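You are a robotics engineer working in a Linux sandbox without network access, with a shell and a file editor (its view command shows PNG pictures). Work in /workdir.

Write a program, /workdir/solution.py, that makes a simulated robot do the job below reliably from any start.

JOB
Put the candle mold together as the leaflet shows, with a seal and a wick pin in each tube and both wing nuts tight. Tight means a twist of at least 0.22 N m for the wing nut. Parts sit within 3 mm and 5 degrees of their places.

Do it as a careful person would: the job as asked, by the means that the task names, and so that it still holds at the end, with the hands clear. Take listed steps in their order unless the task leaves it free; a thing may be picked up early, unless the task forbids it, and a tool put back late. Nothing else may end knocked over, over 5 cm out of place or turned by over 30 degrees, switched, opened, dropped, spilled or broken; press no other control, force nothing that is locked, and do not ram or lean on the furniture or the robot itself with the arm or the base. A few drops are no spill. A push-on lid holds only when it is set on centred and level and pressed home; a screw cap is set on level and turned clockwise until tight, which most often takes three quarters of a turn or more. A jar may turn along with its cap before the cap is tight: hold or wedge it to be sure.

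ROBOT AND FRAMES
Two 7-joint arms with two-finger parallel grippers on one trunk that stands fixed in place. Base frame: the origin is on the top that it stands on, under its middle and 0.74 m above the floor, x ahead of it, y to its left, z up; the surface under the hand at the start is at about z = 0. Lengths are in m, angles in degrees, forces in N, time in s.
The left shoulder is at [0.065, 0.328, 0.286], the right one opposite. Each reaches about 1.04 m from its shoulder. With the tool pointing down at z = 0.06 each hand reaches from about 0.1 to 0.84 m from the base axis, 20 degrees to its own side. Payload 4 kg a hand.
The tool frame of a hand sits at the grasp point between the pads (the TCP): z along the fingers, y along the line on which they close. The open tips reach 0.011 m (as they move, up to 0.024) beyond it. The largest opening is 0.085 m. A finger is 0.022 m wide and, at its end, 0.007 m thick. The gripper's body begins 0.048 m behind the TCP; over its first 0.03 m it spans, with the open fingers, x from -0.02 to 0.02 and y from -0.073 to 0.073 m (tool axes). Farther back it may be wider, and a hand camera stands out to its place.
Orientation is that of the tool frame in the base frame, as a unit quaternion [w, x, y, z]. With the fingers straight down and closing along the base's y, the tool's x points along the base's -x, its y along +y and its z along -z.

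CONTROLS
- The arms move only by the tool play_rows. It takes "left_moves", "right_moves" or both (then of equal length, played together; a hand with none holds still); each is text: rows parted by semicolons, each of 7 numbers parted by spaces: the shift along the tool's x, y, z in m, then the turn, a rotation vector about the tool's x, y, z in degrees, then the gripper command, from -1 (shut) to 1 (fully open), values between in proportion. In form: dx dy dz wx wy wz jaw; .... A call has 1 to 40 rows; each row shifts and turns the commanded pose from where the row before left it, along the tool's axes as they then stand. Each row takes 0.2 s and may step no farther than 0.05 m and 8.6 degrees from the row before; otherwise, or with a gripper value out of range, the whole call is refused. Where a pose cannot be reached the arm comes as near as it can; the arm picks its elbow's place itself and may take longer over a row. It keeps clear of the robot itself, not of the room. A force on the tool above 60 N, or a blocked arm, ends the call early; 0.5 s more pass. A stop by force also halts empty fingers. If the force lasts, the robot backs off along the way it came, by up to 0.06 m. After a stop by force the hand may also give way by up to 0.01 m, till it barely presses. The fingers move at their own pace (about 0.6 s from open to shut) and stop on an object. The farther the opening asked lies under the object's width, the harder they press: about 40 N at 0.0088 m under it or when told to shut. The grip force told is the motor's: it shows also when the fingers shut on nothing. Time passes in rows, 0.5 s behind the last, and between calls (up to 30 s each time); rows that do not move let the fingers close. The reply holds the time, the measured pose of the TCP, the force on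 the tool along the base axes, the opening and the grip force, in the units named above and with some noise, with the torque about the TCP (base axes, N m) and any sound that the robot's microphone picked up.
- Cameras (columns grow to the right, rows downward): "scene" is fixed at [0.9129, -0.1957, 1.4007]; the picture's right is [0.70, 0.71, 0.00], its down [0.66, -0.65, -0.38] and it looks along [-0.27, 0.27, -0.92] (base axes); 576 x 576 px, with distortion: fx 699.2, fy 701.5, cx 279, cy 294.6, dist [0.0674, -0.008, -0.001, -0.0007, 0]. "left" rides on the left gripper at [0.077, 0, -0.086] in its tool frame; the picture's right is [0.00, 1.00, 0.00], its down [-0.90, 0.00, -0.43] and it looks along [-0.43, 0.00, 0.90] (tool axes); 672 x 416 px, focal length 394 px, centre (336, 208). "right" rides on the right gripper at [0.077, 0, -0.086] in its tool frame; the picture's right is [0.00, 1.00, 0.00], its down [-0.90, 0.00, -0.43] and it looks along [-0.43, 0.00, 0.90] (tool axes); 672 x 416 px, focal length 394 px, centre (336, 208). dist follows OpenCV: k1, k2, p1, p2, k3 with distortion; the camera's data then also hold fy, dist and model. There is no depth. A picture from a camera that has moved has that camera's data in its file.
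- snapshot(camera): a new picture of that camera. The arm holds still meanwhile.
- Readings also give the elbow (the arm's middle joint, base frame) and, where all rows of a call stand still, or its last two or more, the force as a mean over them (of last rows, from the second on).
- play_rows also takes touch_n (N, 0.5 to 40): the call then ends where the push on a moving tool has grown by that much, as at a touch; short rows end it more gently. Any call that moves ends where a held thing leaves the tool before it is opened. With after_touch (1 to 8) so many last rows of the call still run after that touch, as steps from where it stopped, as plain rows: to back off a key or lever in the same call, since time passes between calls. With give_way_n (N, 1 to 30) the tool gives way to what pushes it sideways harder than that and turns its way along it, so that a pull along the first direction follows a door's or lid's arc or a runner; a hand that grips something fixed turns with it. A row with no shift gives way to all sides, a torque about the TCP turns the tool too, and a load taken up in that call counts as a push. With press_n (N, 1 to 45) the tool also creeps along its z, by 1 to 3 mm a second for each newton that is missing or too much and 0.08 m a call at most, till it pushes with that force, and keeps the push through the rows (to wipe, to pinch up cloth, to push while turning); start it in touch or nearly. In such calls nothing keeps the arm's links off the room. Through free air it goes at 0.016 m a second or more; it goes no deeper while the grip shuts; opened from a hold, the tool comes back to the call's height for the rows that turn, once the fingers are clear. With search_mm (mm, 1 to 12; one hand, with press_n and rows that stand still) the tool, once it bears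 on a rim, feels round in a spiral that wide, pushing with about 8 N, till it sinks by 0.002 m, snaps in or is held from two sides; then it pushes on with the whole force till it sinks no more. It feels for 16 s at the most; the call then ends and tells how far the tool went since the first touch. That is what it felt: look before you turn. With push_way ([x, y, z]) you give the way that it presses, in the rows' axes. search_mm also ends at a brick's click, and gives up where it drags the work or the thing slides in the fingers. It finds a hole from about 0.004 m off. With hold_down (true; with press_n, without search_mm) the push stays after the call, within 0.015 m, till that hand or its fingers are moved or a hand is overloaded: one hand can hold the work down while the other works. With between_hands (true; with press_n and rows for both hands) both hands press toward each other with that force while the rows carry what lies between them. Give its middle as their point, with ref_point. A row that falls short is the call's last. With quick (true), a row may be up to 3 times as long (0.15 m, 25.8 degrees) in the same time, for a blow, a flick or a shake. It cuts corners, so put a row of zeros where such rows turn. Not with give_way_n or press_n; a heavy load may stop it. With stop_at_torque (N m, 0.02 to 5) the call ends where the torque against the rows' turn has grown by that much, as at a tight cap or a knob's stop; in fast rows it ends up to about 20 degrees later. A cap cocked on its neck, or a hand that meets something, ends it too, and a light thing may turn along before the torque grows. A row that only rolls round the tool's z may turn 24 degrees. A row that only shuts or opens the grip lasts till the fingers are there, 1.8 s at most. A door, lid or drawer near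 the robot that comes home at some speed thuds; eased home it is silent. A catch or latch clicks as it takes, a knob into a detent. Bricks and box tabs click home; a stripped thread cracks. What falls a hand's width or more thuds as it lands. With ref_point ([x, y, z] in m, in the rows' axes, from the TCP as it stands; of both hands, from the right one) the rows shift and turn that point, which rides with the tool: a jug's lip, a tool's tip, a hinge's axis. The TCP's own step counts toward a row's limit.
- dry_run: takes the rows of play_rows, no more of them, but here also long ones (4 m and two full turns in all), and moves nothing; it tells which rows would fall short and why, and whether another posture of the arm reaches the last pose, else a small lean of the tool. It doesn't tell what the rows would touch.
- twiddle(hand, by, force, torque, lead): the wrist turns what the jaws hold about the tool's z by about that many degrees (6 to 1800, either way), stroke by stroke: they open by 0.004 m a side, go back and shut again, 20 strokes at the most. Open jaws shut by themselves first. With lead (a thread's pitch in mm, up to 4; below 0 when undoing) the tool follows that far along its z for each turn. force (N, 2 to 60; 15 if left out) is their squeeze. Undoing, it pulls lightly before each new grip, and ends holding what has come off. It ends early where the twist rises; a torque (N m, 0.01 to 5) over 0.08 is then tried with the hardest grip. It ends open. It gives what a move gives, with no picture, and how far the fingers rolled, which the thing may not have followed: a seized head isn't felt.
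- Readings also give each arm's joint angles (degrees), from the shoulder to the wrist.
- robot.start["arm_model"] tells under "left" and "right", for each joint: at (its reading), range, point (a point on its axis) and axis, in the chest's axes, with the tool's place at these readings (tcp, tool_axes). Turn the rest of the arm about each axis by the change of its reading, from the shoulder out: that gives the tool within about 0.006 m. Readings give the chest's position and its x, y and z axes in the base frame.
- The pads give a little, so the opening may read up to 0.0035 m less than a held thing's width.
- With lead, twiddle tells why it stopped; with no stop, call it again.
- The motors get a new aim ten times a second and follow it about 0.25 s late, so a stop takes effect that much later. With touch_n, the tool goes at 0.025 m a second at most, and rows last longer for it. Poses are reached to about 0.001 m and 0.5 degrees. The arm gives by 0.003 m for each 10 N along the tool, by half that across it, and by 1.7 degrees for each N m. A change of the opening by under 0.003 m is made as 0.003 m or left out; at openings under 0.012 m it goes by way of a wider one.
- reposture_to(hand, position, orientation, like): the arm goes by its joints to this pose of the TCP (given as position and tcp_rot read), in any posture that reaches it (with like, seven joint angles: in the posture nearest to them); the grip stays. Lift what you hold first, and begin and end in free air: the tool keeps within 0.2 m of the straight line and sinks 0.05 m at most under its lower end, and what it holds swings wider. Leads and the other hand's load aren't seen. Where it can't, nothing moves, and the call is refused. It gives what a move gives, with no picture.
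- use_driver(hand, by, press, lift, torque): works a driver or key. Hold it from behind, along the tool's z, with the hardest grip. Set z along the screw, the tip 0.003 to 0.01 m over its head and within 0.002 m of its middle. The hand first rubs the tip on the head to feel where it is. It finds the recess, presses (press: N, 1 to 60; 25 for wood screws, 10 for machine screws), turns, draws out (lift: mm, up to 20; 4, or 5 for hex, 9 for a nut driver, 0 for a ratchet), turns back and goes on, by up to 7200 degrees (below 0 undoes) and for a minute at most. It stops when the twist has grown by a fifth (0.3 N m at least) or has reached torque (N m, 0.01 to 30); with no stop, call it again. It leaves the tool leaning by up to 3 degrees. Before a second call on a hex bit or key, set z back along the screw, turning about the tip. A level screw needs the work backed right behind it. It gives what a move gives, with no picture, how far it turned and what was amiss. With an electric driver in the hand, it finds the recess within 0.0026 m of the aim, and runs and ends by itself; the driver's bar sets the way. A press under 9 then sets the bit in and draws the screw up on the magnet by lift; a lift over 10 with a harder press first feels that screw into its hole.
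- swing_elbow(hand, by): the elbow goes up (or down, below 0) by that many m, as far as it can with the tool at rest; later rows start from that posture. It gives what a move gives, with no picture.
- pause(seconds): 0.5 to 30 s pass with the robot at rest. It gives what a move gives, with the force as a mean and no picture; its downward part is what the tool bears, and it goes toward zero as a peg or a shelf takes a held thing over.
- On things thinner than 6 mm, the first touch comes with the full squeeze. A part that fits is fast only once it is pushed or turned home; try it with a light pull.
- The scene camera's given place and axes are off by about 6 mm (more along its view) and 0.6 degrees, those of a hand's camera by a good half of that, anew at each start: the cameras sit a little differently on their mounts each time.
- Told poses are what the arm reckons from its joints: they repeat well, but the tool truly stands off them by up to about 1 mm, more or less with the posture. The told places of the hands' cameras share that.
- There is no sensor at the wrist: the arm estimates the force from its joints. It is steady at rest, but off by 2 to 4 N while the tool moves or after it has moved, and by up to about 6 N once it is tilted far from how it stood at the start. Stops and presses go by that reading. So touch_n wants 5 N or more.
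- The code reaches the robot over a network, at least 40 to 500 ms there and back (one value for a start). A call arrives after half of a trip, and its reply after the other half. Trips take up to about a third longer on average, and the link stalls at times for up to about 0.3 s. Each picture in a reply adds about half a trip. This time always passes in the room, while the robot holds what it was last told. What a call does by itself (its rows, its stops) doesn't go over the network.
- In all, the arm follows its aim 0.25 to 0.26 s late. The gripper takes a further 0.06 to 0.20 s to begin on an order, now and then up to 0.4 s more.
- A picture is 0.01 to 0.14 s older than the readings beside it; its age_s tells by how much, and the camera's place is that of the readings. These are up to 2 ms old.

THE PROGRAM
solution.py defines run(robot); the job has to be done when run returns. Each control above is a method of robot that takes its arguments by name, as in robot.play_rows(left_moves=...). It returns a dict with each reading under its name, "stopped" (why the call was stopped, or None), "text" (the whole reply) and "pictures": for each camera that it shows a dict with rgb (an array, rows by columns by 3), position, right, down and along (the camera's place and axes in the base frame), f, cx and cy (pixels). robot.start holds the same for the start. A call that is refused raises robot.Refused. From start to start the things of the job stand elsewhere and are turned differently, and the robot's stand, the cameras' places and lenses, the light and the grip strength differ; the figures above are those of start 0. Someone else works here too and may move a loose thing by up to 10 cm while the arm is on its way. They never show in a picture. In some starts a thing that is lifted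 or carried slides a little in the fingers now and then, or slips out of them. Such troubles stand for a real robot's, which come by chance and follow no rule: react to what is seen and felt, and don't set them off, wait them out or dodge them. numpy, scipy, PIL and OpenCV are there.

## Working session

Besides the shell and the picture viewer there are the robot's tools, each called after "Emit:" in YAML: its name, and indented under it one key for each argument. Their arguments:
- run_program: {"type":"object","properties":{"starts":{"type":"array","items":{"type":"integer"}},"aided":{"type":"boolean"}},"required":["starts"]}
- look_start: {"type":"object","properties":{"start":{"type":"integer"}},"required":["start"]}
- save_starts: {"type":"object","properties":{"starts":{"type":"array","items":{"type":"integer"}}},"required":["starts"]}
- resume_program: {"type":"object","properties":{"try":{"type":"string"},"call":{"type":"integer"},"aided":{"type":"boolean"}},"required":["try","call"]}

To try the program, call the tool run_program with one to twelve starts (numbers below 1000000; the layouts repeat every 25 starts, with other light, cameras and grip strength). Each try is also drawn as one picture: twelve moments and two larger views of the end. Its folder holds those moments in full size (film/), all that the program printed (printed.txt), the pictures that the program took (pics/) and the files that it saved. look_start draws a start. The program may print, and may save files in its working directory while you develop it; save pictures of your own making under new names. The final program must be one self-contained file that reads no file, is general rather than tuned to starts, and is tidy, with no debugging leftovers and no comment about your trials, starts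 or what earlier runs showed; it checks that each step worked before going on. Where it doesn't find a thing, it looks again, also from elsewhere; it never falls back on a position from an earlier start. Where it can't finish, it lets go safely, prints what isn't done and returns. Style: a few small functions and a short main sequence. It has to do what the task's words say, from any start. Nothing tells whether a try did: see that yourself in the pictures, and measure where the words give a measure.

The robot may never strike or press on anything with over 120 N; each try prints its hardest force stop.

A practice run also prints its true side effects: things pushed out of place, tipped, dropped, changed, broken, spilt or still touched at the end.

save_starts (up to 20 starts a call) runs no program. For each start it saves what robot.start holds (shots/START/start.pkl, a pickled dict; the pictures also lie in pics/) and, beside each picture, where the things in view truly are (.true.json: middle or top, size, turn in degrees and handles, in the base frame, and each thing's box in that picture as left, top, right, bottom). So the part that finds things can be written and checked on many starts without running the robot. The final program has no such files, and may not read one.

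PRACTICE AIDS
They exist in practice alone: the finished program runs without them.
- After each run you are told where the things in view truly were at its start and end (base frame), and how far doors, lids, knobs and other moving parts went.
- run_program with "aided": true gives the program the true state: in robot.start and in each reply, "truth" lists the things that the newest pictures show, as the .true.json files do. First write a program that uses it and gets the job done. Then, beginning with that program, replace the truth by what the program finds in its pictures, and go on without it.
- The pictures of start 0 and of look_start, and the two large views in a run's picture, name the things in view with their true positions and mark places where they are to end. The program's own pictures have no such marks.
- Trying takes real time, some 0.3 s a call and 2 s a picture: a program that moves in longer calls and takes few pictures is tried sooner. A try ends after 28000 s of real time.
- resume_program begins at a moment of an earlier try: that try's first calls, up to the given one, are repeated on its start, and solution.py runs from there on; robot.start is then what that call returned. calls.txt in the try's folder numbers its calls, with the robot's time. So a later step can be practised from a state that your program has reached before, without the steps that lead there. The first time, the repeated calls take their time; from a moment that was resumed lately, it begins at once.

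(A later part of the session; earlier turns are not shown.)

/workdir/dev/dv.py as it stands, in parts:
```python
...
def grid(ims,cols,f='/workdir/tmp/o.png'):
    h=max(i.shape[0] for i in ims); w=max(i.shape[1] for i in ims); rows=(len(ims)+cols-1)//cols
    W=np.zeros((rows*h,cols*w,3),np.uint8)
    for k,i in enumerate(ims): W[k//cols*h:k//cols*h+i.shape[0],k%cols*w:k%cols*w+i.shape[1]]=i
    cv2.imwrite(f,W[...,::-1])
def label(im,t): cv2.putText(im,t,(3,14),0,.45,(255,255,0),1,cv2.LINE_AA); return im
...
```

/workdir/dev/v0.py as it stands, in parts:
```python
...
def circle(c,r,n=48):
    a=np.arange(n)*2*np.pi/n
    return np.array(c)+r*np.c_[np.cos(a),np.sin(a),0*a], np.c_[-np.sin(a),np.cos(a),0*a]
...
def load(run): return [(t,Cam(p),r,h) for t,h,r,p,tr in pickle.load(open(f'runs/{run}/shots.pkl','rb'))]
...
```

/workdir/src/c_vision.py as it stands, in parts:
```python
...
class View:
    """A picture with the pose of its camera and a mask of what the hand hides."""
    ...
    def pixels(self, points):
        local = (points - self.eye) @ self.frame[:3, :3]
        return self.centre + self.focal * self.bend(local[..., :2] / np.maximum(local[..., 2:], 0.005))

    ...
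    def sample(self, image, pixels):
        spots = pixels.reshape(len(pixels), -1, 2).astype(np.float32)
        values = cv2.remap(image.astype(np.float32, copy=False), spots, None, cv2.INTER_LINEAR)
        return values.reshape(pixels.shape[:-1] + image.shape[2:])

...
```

```bash
cd /workdir; ls shots/0 shots/0/pics; cat shots/0/pics/000_scene.true.json | head -c 9000; echo; cat shots/0/pics/000_scene.json; cat dev/x0.py | head -50; cat dev/v0.py | head -50
```

```text
shots/0:
pics
start.pkl

shots/0/pics:
000_left.json
000_left.png
000_left.true.json
000_right.json
000_right.png
000_right.true.json
000_scene.json
000_scene.png
000_scene.true.json
{"time_s": 0.0, "things": [{"name": "mold tube", "centre": [0.356, 0.04, 0.059], "size": [0.04, 0.04, 0.1], "yaw": 52.0, "tilt": 0, "foot_top_z": [0.009, 0.109], "box": [163, 273, 190, 309]}, {"name": "rubber seal", "centre": [0.437, -0.082, 0.018], "size": [0.04, 0.04, 0.017], "yaw": 9.0, "tilt": 0, "foot_top_z": [0.009, 0.026], "box": [153, 355, 173, 374]}, {"name": "wick pin", "centre": [0.424, -0.01, 0.077], "size": [0.013, 0.013, 0.136], "yaw": 52.0, "tilt": 1, "foot_top_z": [0.009, 0.145], "box": [172, 311, 183, 334]}, {"name": "mold tube", "centre": [0.226, -0.064, 0.059], "size": [0.04, 0.04, 0.1], "yaw": -116.0, "tilt": 0, "foot_top_z": [0.009, 0.109], "box": [82, 265, 111, 301]}, {"name": "rubber seal", "centre": [0.328, -0.023, 0.018], "size": [0.04, 0.04, 0.017], "yaw": -26.0, "tilt": 0, "foot_top_z": [0.009, 0.026], "box": [140, 301, 159, 320]}, {"name": "wick pin", "centre": [0.376, -0.076, 0.077], "size": [0.013, 0.013, 0.136], "yaw": 52.0, "tilt": 1, "foot_top_z": [0.009, 0.145], "box": [129, 318, 144, 339]}, {"name": "mold tube", "centre": [0.742, 0.578, 0.05], "size": [0.04, 0.04, 0.1], "yaw": 23.0, "tilt":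 0, "foot_top_z": [0.0, 0.1], "box": [469, 225, 500, 262]}, {"name": "rubber seal", "centre": [0.751, 0.129, 0.009], "size": [0.04, 0.04, 0.017], "yaw": -163.0, "tilt": 0, "foot_top_z": [0.0, 0.017], "box": [333, 389, 353, 409]}, {"name": "wick pin", "centre": [0.686, 0.33, 0.077], "size": [0.013, 0.013, 0.136], "yaw": 52.0, "tilt": 1, "foot_top_z": [0.009, 0.145], "box": [385, 283, 397, 309]}, {"name": "mold tube", "centre": [0.738, 0.474, 0.059], "size": [0.04, 0.04, 0.1], "yaw": -59.0, "tilt": 0, "foot_top_z": [0.009, 0.109], "box": [438, 254, 468, 291]}, {"name": "rubber seal", "centre": [0.614, 0.523, 0.014], "size": [0.04, 0.04, 0.017], "yaw": 70.0, "tilt": 19, "foot_top_z": [-0.002, 0.03], "box": [409, 224, 427, 240]}, {"name": "wick pin", "centre": [0.734, 0.392, 0.077], "size": [0.013, 0.013, 0.136], "yaw": 52.0, "tilt": 1, "foot_top_z": [0.009, 0.145], "box": [422, 278, 436, 304]}, {"name": "pouring pan", "centre": [0.602, 0.121, 0.025], "size": [0.31, 0.054, 0.015], "yaw": 52.0, "tilt": 0, "foot_top_z": [0.017, 0.032], "box": [213, 328, 364, 372]}, {"name": "fiber washer", "centre": [0.362, -0.148, 0.021], "size": [0.024, 0.023, 0.004], "yaw": 52.0, "tilt": 0, "foot_top_z": [0.019, 0.023], "box": [107, 355, 120, 366]}, {"name": "fiber washer", "centre": [0.803, 0.422, 0.021], "size": [0.024, 0.023, 0.004], "yaw": 52.0, "tilt": 0, "foot_top_z": [0.019, 0.023], "box": [450, 311, 462, 323]}, {"name": "wing nut", "centre": [0.287, -0.194, 0.007], "size": [0.036, 0.017, 0.022], "yaw": 175.0, "tilt": 98, "foot_top_z": [-0.003, 0.017], "box": [67, 344, 83, 360]}]}
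{"position": [0.9129, -0.1957, 1.4007], "right": [0.7045, 0.7097, 0.0], "down": [0.6563, -0.6515, -0.3806], "along": [-0.2701, 0.2681, -0.9247], "f": 699.2, "cx": 279.0, "cy": 294.6, "fy": 701.5, "dist": [0.0674, -0.008, -0.001, -0.0007, 0], "model": "radial", "age_s": 0.046}import time, pickle, numpy as np
from scipy.spatial.transform import Rotation as Rot
np.set_printoptions(precision=4,suppress=True,linewidth=160)
def pose(r, h):
    w,x,y,z = r[h+'_tcp_rot']
    return np.array(r[h+'_position'],float), Rot.from_quat([x,y,z,w]).as_matrix()
def rz(a): return Rot.from_euler('z',a,degrees=True).as_matrix()
def ry(a): return Rot.from_euler('y',a,degrees=True).as_matrix()
def tool(cam_az,tilt=0):
    "camera side toward cam_az; tilt>0 swings fingers toward the camera side"
    return rz(cam_az)@np.diag([1.,-1,-1])@ry(tilt)
def rows(p0,R0,p1,R1,jaw,step=0.04):
    rv = Rot.from_matrix(R0.T@R1).as_rotvec()
    n = int(max(1,np.ceil(np.linalg.norm(p1-p0)/step),np.ceil(np.degrees(np.linalg.norm(rv))/8)))
    out=[];R=R0
    for i in range(n):
        d=R.T@(p1-p0)/n
        out.append(' '.join('%.5f'%v for v in [*d,*np.degrees(rv/n),jaw]))
        R=R@Rot.from_rotvec(rv/n).as_matrix()
    return ';'.join(out)
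class B:
    def __init__(s,robot): s.robot=robot; s.r=robot.start; s.shots=[]; s.jaw={'left':1,'right':1}
    def show(s,h,tag=''):
        r=s.r
        print(tag,h,r['time_s'],r[h+'_position'],r[h+'_tcp_rot'],'F',r[h+'_wrist_force'],'T',r[h+'_torque'],'w',r[h+'_gripper_width'],r[h+'_grasp_force'],'q',r[h+'_joint angles'],r['stopped'])
    def go(s,h,p,R,jaw=None,step=0.04,quiet=False,**k):
        p0,R0=pose(s.r,h)
        if jaw is not None: s.jaw[h]=jaw
        s.r=s.robot.play_rows(**{h+'_moves':rows(p0,R0,np.array(p,float),R,s.jaw[h],step)},**k)
        if not quiet: s.show(h,'go %s'%np.array(p))
        return s.r
    def raw(s,h,txt,**k):
        s.r=s.robot.play_rows(**{h+'_moves':txt},**k); s.show(h,'raw '+txt[:40]); return s.r
    def snap(s,h,tag=''):
        r=s.robot.snapshot(camera=h)
        s.shots.append((tag,h,s.r,r['pictures'][h],r.get('truth')))
        return r['pictures'][h]
    def look(s,h,pt,dist,R,tag=''):
        cam=np.array(pt)-dist*(R@[-0.43,0,0.903])
        s.go(h,cam-R@[0.077,0,-0.086],R)
        return s.snap(h,tag)
    def save(s): pickle.dump(s.shots,open('shots.pkl','wb'))
import numpy as np, cv2, pickle
from scipy.spatial.transform import Rotation as Rot
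np.set_printoptions(precision=4,suppress=True,linewidth=160)
def rz(a): return Rot.from_euler('z',a,degrees=True).as_matrix()
class Cam:
    def __init__(s,pic,r=None,h=None):
        s.rgb=pic['rgb']; s.img=s.rgb.astype(np.float32)
        s.p0=np.array(pic['position'],float); s.R0=np.column_stack([pic['right'],pic['down'],pic['along']])
        u,_,vt=np.linalg.svd(s.R0); s.R0=u@vt
        s.f=pic['f']; s.c=np.array([pic['cx'],pic['cy']],float); s.set(np.zeros(7))
    def set(s,d):
        s.p=s.p0+s.R0@d[:3]; s.R=s.R0@Rot.from_rotvec(d[3:6]).as_matrix(); s.k=1+(d[6] if len(d)>6 else 0)
    def px(s,P):
        q=(P-s.p)@s.R
        return s.c+s.k*s.f*q[...,:2]/q[...,2:]
    def ray(s,uv):
        return s.R@np.append((np.array(uv,float)-s.c)/s.f/s.k,1)
    def on(s,uv,z):
        d=s.ray(uv); return s.p+d*(z-s.p[2])/d[2]
def circle(c,r,n=48):
    a=np.arange(n)*2*np.pi/n
    return np.array(c)+r*np.c_[np.cos(a),np.sin(a),0*a], np.c_[-np.sin(a),np.cos(a),0*a]
def seg(a,b,n=20):
    t=(np.arange(n)+.5)[:,None]/n; a=np.array(a,float); b=np.array(b,float)
    return a+t*(b-a), np.tile((b-a)/np.linalg.norm(b-a),(n,1))
def zoom(cam,curves,box,k=5):
    x0,y0,x1,y1=[int(v) for v in box]
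    im=cv2.warpAffine(cam.rgb,np.float32([[k,0,-(x0-.5)*k-.5],[0,k,-(y0-.5)*k-.5]]),((x1-x0)*k,(y1-y0)*k),flags=cv2.INTER_CUBIC)
    for P in curves:
        for u in cam.px(P):
            q=((u-[x0,y0]+.5)*k-.5)
            cv2.circle(im,(int(q[0]*16),int(q[1]*16)),16,(0,255,255),-1,cv2.LINE_AA,4)
    return im
def save(im,f='tmp/o.png'): cv2.imwrite(f,im[...,::-1])
def load(run): return [(t,Cam(p),r,h) for t,h,r,p,tr in pickle.load(open(f'runs/{run}/shots.pkl','rb'))]
def tool_of(r,h):
    w,x,y,z=r[h+'_tcp_rot']; return np.array(r[h+'_position']),Rot.from_quat([x,y,z,w]).as_matrix()
def plane(cam,o,a,b,ra,rb,k=3,grid=10,lab=2):
    "rectified view of plane o+s*a+t*b, ranges in mm, k px per mm"
    s=np.arange(ra[0],ra[1],1/k); t=np.arange(rb[0],rb[1],1/k)
    P=np.array(o)+s[None,:,None]*1e-3*np.array(a)+t[:,None,None]*1e-3*np.array(b)
    uv=cam.px(P).astype(np.float32)
    im=cv2.remap(cam.rgb,uv[...,0],uv[...,1],cv2.INTER_CUBIC); ov=im.copy()
    for g in range(-400,400,grid):
        x=int(round((g-ra[0])*k)); y=int(round((g-rb[0])*k))
        cv2.line(ov,(x,0),(x,9999),(0,255,255),1); cv2.line(ov,(0,y),(9999,y),(0,255,255),1)
    im=cv2.addWeighted(im,.75,ov,.25,0)
    for g in range(-400,400,grid*lab):
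        x=int(round((g-ra[0])*k)); y=int(round((g-rb[0])*k))
        cv2.putText(im,str(g),(x+1,12),0,.4,(255,0,255),1); cv2.putText(im,str(g),(1,y-1),0,.4,(255,0,255),1)
```

View /workdir/start0/pics/000_scene.png

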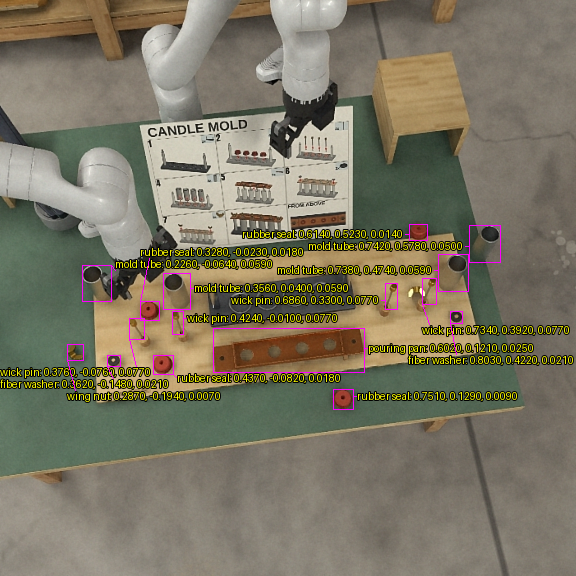

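```bash
cd /workdir; cat tmp/mont.py; ls tmp | head -50; python3 - <<'E'
import json,glob
for s in range(25):
    try:
        T={}
        for c in ('scene','left','right'):
            for t in json.load(open(f'shots/{s}/pics/000_{c}.true.json'))['things']:
                T[(t['name'],tuple(t['centre']))]=t
    except Exception as e: print(s,'none'); continue
    from collections import Counter
    print(s,dict(Counter(k[0] for k in T)))
E
```

```text
import sys,glob
from PIL import Image, ImageDraw
def mont(files,out,cols=3,crop=None,scale=1):
    ims=[Image.open(f).convert('RGB') for f in files]
    if crop: ims=[i.crop(crop) for i in ims]
    ims=[i.resize((int(i.width*scale),int(i.height*scale)),Image.BICUBIC) for i in ims]
    w=max(i.width for i in ims);h=max(i.height for i in ims)
    W=Image.new('RGB',(w*cols,h*((len(ims)+cols-1)//cols)))
    for k,(i,f) in enumerate(zip(ims,files)):
        ImageDraw.Draw(i).text((2,2),f.split('/')[-1],fill=(255,255,0))
        W.paste(i,((k%cols)*w,(k//cols)*h))
    W.save(out)
if __name__=='__main__':
    import argparse
    a=argparse.ArgumentParser();a.add_argument('files',nargs='+');a.add_argument('-o',default='tmp/o.png');a.add_argument('-c',type=int,default=3);a.add_argument('-s',type=float,default=1);a.add_argument('--crop',default=None)
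    a=a.parse_args()
    mont(a.files,a.o,a.c,tuple(map(int,a.crop.split(','))) if a.crop else None,a.s)
a.py
board.png
corr0.pkl
leaf.png
m0.png
m1.png
m2.png
m3.png
mont.py
o.png
o2.png
tab.py
x005.npy
0 {'mold tube': 4, 'rubber seal': 4, 'wick pin': 4, 'pouring pan': 1, 'fiber washer': 2, 'wing nut': 1}
1 {'mold tube': 4, 'rubber seal': 4, 'wick pin': 4, 'pouring pan': 1, 'fiber washer': 2, 'wing nut': 1}
2 {'mold tube': 4, 'rubber seal': 4, 'wick pin': 4, 'pouring pan': 1, 'fiber washer': 2, 'wing nut': 1}
3 {'mold tube': 4, 'rubber seal': 4, 'wick pin': 4, 'pouring pan': 1, 'fiber washer': 2, 'wing nut': 1}
4 {'mold tube': 4, 'rubber seal': 4, 'wick pin': 4, 'pouring pan': 1, 'fiber washer': 2, 'wing nut': 1}
5 {'mold tube': 4, 'rubber seal': 3, 'wick pin': 4, 'pouring pan': 1, 'fiber washer': 2, 'wing nut': 2}
6 {'mold tube': 4, 'rubber seal': 4, 'wick pin': 4, 'pouring pan': 1, 'fiber washer': 2, 'wing nut': 1}
7 {'mold tube': 4, 'rubber seal': 4, 'wick pin': 3, 'pouring pan': 1, 'fiber washer': 2, 'wing nut': 1, 'candle mold base': 1}
8 {'mold tube': 4, 'rubber seal': 4, 'wick pin': 4, 'pouring pan': 1, 'fiber washer': 2, 'wing nut': 1}
9 {'mold tube': 4, 'rubber seal': 4, 'wick pin': 4, 'pouring pan': 1, 'fiber washer': 2, 'wing nut': 1}
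10 {'mold tube': 4, 'rubber seal': 4, 'wick pin': 3, 'pouring pan': 1, 'fiber washer': 1, 'wing nut': 1, 'candle mold base': 1, 'candle mold board': 1}
11 {'mold tube': 4, 'rubber seal': 4, 'wick pin': 4, 'pouring pan': 1, 'fiber washer': 2, 'wing nut': 1}
12 none
13 {'mold tube': 4, 'rubber seal': 4, 'wick pin': 4, 'pouring pan': 1, 'fiber washer': 2, 'wing nut': 1}
14 {'mold tube': 4, 'rubber seal': 4, 'wick pin': 3, 'pouring pan': 1, 'fiber washer': 2, 'wing nut': 2}
15 {'mold tube': 4, 'rubber seal': 4, 'wick pin': 4, 'pouring pan': 1, 'fiber washer': 2, 'wing nut': 1}
16 {'mold tube': 4, 'rubber seal': 4, 'wick pin': 4, 'pouring pan': 1, 'fiber washer': 2, 'wing nut': 1}
17 {'mold tube': 4, 'rubber seal': 4, 'wick pin': 4, 'pouring pan': 1, 'fiber washer': 2, 'wing nut': 1}
18 {'mold tube': 4, 'rubber seal': 4, 'wick pin': 3, 'pouring pan': 1, 'fiber washer': 2, 'wing nut': 2}
19 {'mold tube': 4, 'rubber seal': 4, 'wick pin': 4, 'pouring pan': 1, 'fiber washer': 2, 'wing nut': 1}
20 none
21 {'mold tube': 3, 'rubber seal': 4, 'wick pin': 4, 'pouring pan': 1, 'fiber washer': 1, 'wing nut': 2, 'candle mold leaflet': 1}
22 {'mold tube': 4, 'rubber seal': 4, 'wick pin': 3, 'pouring pan': 1, 'fiber washer': 2, 'wing nut': 2}
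23 {'mold tube': 4, 'rubber seal': 4, 'wick pin': 4, 'pouring pan': 1, 'fiber washer': 1, 'wing nut': 2}
24 {'mold tube': 4, 'rubber seal': 4, 'wick pin': 4, 'pouring pan': 1, 'fiber washer': 2, 'wing nut': 1}
```

```bash
cd /workdir; cat > tmp/plan.py <<'E'
import sys; sys.path.insert(0,'dev')
from dv import *
ims=[]
for s in map(int,sys.argv[1:]):
    st=pickle.load(open(f'shots/{s}/start.pkl','rb'))
    v=View(st['pictures']['scene'])
    k=400
    xs=np.arange(1.1,-0.15,-1/k); ys=np.arange(0.95,-0.45,-1/k)
    P=np.stack(np.broadcast_arrays(xs[:,None],ys[None,:],0.009),-1)
    im=v.sample(v.rgb,v.pixels(P)).clip(0,255).astype(np.uint8)
    def px(x,y): return int((0.95-y)*k),int((1.1-x)*k)
    for sy in (.33,-.33):
        cv2.circle(im,px(.06,sy),4,(255,0,255),-1); cv2.circle(im,px(.06,sy),int(.72*k),(255,0,255),1); cv2.circle(im,px(.06,sy),int(.24*k),(255,0,255),1)
    ims.append(label(im,str(s)))
grid(ims,3)
E
python3 tmp/plan.py 0 1 2 3 4 5 6 7 8; cp tmp/o.png tmp/p1.png;  python3 tmp/plan.py 9 10 11 13 14 15 16 17 18; cp tmp/o.png tmp/p2.png; python3 tmp/plan.py 19 21 22 23 24;  cp tmp/o.png tmp/p3.png
```

```text
(no output)
```

View /workdir/tmp/p1.png

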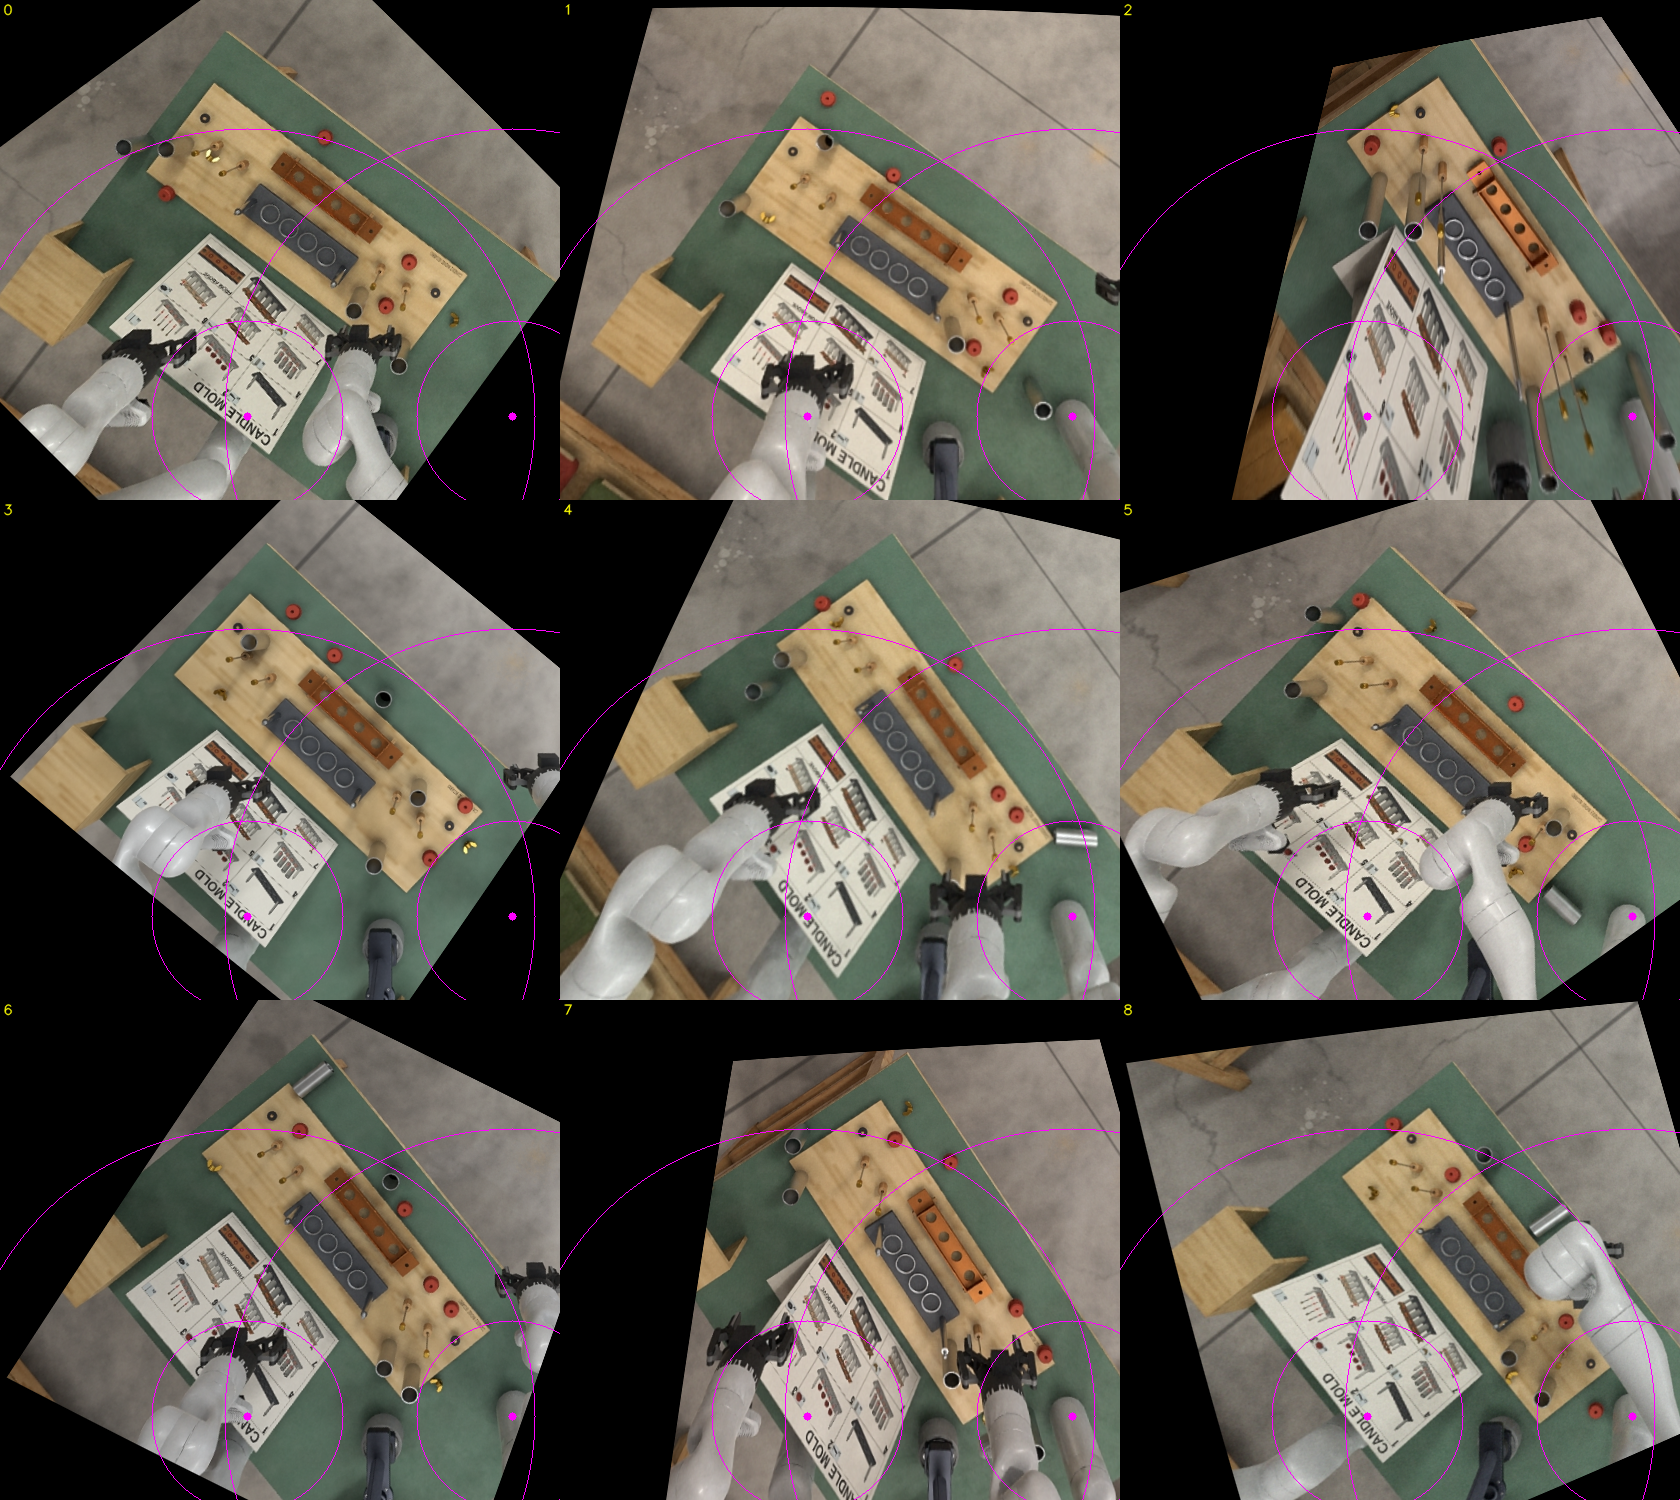

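View /workdir/tmp/p2.png

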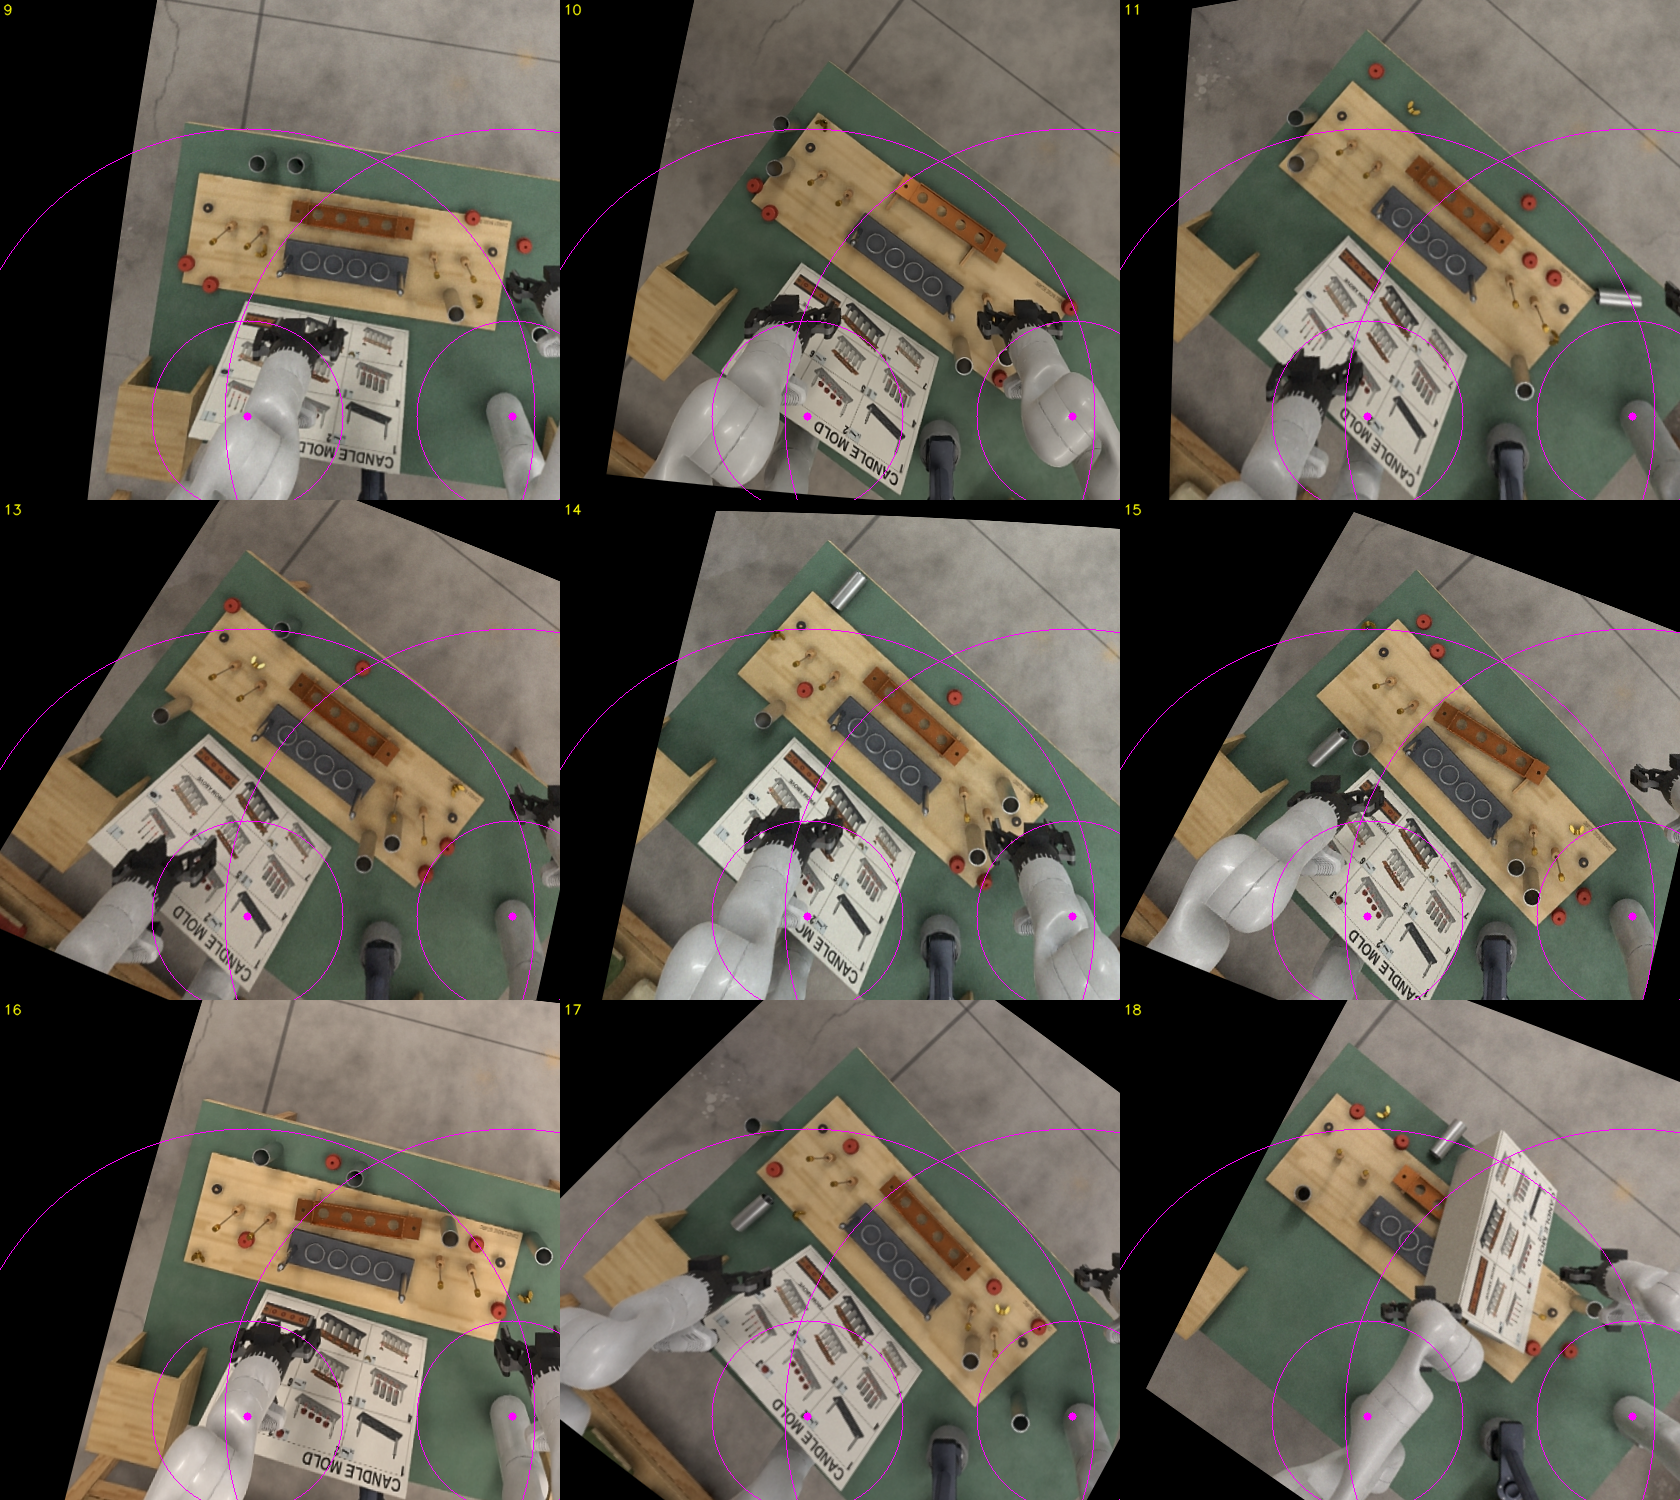

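```bash
cd /workdir; df -h . | tail -1; ls runs/015_start0 runs/015_start0/pics | head -30; head -20 runs/015_start0/calls.txt | cut -c1-160; python3 - <<'E'
import pickle,numpy as np
np.set_printoptions(precision=3,suppress=True,linewidth=200)
for s in range(25):
    try: st=pickle.load(open(f'shots/{s}/start.pkl','rb'))
    except: continue
    if s==0: print(st.keys()); print(st['arm_model'])
    print(s,st['chest position'] if 'chest position' in st else None, st['left_position'],st['right_position'],st['left_tcp_rot'],st['left_elbow'],st['right_elbow'])
E
```

```text
/dev/vda        252G  1.8G   80G   3% /
runs/015_start0:
calls.txt
film
film.png
pics
printed.txt
shots.pkl
solution.py

runs/015_start0/pics:
191_right.json
191_right.png
202_right.json
202_right.png
216_right.json
216_right.png
230_right.json
230_right.png
240_right.json
240_right.png
245_right.json
245_right.png
251_right.json
251_right.png
253_right.json
253_right.png
255_right.json
255_right.png
257_right.json
257_right.png
1 1.2 s play_rows
2 2.0 s play_rows
3 10.4 s reposture_to
4 17.2 s reposture_to
5 20.4 s play_rows
6 20.6 s snapshot
7 22.0 s play_rows
8 23.4 s play_rows
9 25.2 s play_rows
10 26.6 s play_rows
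11 28.0 s play_rows
12 28.1 s snapshot
13 30.5 s play_rows
14 31.7 s play_rows
15 31.9 s snapshot
16 32.9 s play_rows
17 33.8 s play_rows
18 33.9 s snapshot
19 35.4 s play_rows
20 36.6 s play_rows
dict_keys(['stopped', 'text', 'time_s', 'left_position', 'left_tcp_rot', 'left_wrist_force', 'left_torque', 'left_gripper_width', 'left_grasp_force', 'left_joint angles', 'left_elbow', 'right_position', 'right_tcp_rot', 'right_wrist_force', 'right_torque', 'right_gripper_width', 'right_grasp_force', 'right_joint angles', 'right_elbow', 'chest position', 'chest axes', 'pictures', 'arm_model'])
{'left': {'at': [114.6, -39.21, 73.83, 95.6, 37.62, 95.67, 139.3], 'range': [[-175.0, 175.0], [-126.0, 126.0], [-175.0, 175.0], [2.0, 145.0], [-175.0, 175.0], [-117.0, 117.0], [-175.0, 175.0]], 'point': [[0.06, 0.33, -0.1283], [0.0649, 0.3278, 0.0], [0.1261, 0.446, 0.163], [0.1778, 0.5634, 0.3299], [0.3314, 0.4245, 0.3545], [0.4112, 0.3556, 0.3651], [0.4112, 0.3554, 0.1976]], 'axis': [[0.0, 0.0, -1.0], [0.9092, -0.4163, 0.0], [0.2632, 0.5748, 0.7748], [0.5629, 0.5607, -0.6072], [0.7541, -0.6492, 0.0996], [0.6524, 0.7578, 0.0001], [0.0007, -0.0004, -1.0]], 'slides': [False, False, False, False, False, False, False], 'tcp': [0.4113, 0.3554, 0.0556], 'tool_axes': [[-1.0, 0.0004, -0.0007], [0.0004, 1.0, -0.0004], [0.0007, -0.0004, -1.0]]}, 'right': {'at': [43.25, 21.47, -2.21, 89.63, 0.86, 68.96, 134.38], 'range': [[-175.0, 175.0], [-126.0, 126.0], [-175.0, 175.0], [2.0, 145.0], [-175.0, 175.0], [-117.0, 117.0], [-175.0, 175.0]], 'point': [[0.06, -0.33, -0.1283], [0.0637, -0.3339, 0.0], [0.1241, -0.2858, 0.1958], [0.1757, -0.2286, 0.3917], [0.3072, -0.0851, 0.3168], [0.3762, -0.0143, 0.2787], [0.3759, -0.0142, 0.1113]], 'axis': [[0.0, 0.0, 1.0], [-0.6852, 0.7284, 0.0], [-0.2666, -0.2508, -0.9306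], [-0.7109, 0.7032, 0.0141], [-0.6526, -0.6669, 0.3597], [-0.7147, 0.6994, 0.0002], [0.0006, 0.0003, 1.0]], 'slides': [False, False, False, False, False, False, False], 'tcp': [0.3759, -0.0143, -0.0308], 'tool_axes': [[-1.0, 0.0, 0.0006], [0.0, 1.0, -0.0003], [-0.0006, -0.0003, -1.0]]}}
0 [0.0001, -0.0, 0.2858] [0.4113, 0.3553, 0.3414] [0.3759, -0.0143, 0.255] [0.0, 0.0, 1.0, 0.0] [0.1781, 0.5631, 0.6161] [0.176, -0.2289, 0.677]
1 [0.0001, 0.0, 0.2859] [0.3804, 0.2586, 0.3151] [0.4992, -0.3344, 0.244] [-0.001, 0.0, 1.0, 0.0] [0.1988, 0.5148, 0.6379] [0.2269, -0.4578, 0.6499]
2 [-0.0001, -0.0001, 0.2859] [0.4373, 0.1423, 0.3425] [0.4301, -0.1623, 0.2604] [0.0, 0.0, 1.0, 0.0] [0.1851, 0.3271, 0.6881] [0.2041, -0.3509, 0.6811]
3 [-0.0, 0.0001, 0.2858] [0.4768, 0.2615, 0.2902] [0.4993, -0.335, 0.2901] [0.001, 0.0, 1.0, -0.001] [0.2288, 0.45, 0.652] [0.2199, -0.199, 0.6519]
4 [0.0, -0.0, 0.2859] [0.4828, 0.2505, 0.2931] [0.363, -0.0978, 0.3611] [0.001, -0.001, 1.0, 0.0] [0.2349, 0.438, 0.653] [0.1309, -0.3079, 0.6999]
5 [0.0, -0.0, 0.2859] [0.4695, 0.2732, 0.2734] [0.4406, -0.1303, 0.2736] [0.0, 0.0, 1.0, 0.0] [0.185, 0.36, 0.6859] [0.2141, -0.326, 0.6781]
6 [-0.0001, 0.0001, 0.2858] [0.4073, 0.2127, 0.3093] [0.4992, -0.3353, 0.2442] [0.001, 0.001, 1.0, 0.0] [0.1368, 0.3532, 0.699] [0.217, -0.2611, 0.6701]
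7 [-0.0, 0.0, 0.2859] [0.5122, 0.3612, 0.2992] [0.4504, -0.0931, 0.2714] [0.0, 0.001, 1.0, 0.0] [0.2488, 0.191, 0.6352] [0.235, -0.3061, 0.668]
8 [0.0, 0.0, 0.2858] [0.4277, 0.6275, 0.278] [0.4891, -0.2361, 0.2905] [0.0, 0.0, 1.0, -0.001] [0.2019, 0.425, 0.6698] [0.25, -0.4349, 0.646]
9 [-0.0001, 0.0, 0.2858] [0.4458, 0.1133, 0.3332] [0.4991, -0.3357, 0.2444] [0.002, -0.001, 1.0, 0.001] [0.2041, 0.311, 0.6809] [0.2331, -0.192, 0.644]
10 [-0.0002, 0.0, 0.2858] [0.4792, 0.2562, 0.3408] [0.4421, -0.1287, 0.2648] [0.0, 0.0, 1.0, 0.0] [0.24, 0.4601, 0.6429] [0.22, -0.3289, 0.675]
11 [0.0, -0.0, 0.2857] [0.4127, 0.3554, 0.3126] [0.4989, -0.3358, 0.2439] [0.001, -0.003, 1.0, 0.0] [0.187, 0.5741, 0.604] [0.22, -0.242, 0.665]
13 [-0.0, -0.0001, 0.2859] [0.4356, 0.3252, 0.3116] [0.4989, -0.3348, 0.244] [0.001, -0.001, 1.0, 0.0] [0.2161, 0.55, 0.6089] [0.265, -0.543, 0.585]
14 [0.0001, -0.0002, 0.2859] [0.4841, 0.2472, 0.3352] [0.4375, -0.1414, 0.2875] [0.001, -0.001, 1.0, -0.001] [0.21, 0.3991, 0.673] [0.211, -0.3439, 0.6778]
15 [0.0001, -0.0, 0.2859] [0.4792, 0.2574, 0.3018] [0.4988, -0.3349, 0.2447] [0.001, -0.001, 1.0, -0.001] [0.2408, 0.461, 0.6429] [0.256, -0.5289, 0.601]
16 [0.0001, 0.0, 0.2857] [0.4359, 0.1465, 0.2621] [0.4477, -0.3075, 0.3086] [0.0, 0.0, 1.0, 0.0] [0.2091, 0.3359, 0.6791] [0.215, -0.519, 0.629]
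17 [0.0001, -0.0001, 0.2858] [0.5059, 0.3498, 0.2952] [0.4987, -0.3354, 0.2441] [0.0, 0.0, 1.0, 0.0] [0.2141, 0.453, 0.6581] [0.2251, -0.2209, 0.657]
18 [-0.0, -0.0, 0.2858] [0.3835, 0.2539, 0.3302] [0.4509, -0.0901, 0.3048] [0.001, 0.0, 1.0, 0.0] [0.156, 0.47, 0.671] [0.2152, -0.289, 0.6751]
19 [0.0002, 0.0001, 0.2857] [0.4459, 0.3097, 0.3049] [0.4486, -0.0998, 0.3077] [-0.001, 0.0, 1.0, -0.002] [0.2559, 0.5588, 0.5799] [0.2209, -0.3089, 0.6739]
21 [0.0001, -0.0, 0.2857] [0.4988, 0.3801, 0.3252] [0.4387, -0.1381, 0.2683] [0.0, 0.001, 1.0, 0.0] [0.237, 0.206, 0.647] [0.212, -0.332, 0.6782]
22 [-0.0001, -0.0, 0.2858] [0.3974, 0.2312, 0.362] [0.4358, -0.1445, 0.3291] [0.001, 0.0, 1.0, 0.0] [0.11, 0.3559, 0.703] [0.1922, -0.3381, 0.685]
23 [0.0001, 0.0001, 0.2858] [0.4713, 0.2701, 0.2938] [0.429, -0.1647, 0.3412] [0.0, -0.001, 1.0, 0.0] [0.2331, 0.4711, 0.6429] [0.177, -0.3481, 0.6899]
24 [-0.0001, -0.0, 0.2858] [0.4361, 0.146, 0.3439] [0.4989, -0.3347, 0.2442] [0.0, 0.0, 1.0, 0.0] [0.188, 0.335, 0.687] [0.2429, -0.1681, 0.6278]
```

```bash
cd /workdir; python3 tmp/mont.py shots/2/pics/000_scene.png shots/7/pics/000_scene.png shots/18/pics/000_scene.png shots/21/pics/000_scene.png shots/9/pics/000_scene.png shots/23/pics/000_scene.png -c 3
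```

```text
(no output)
```

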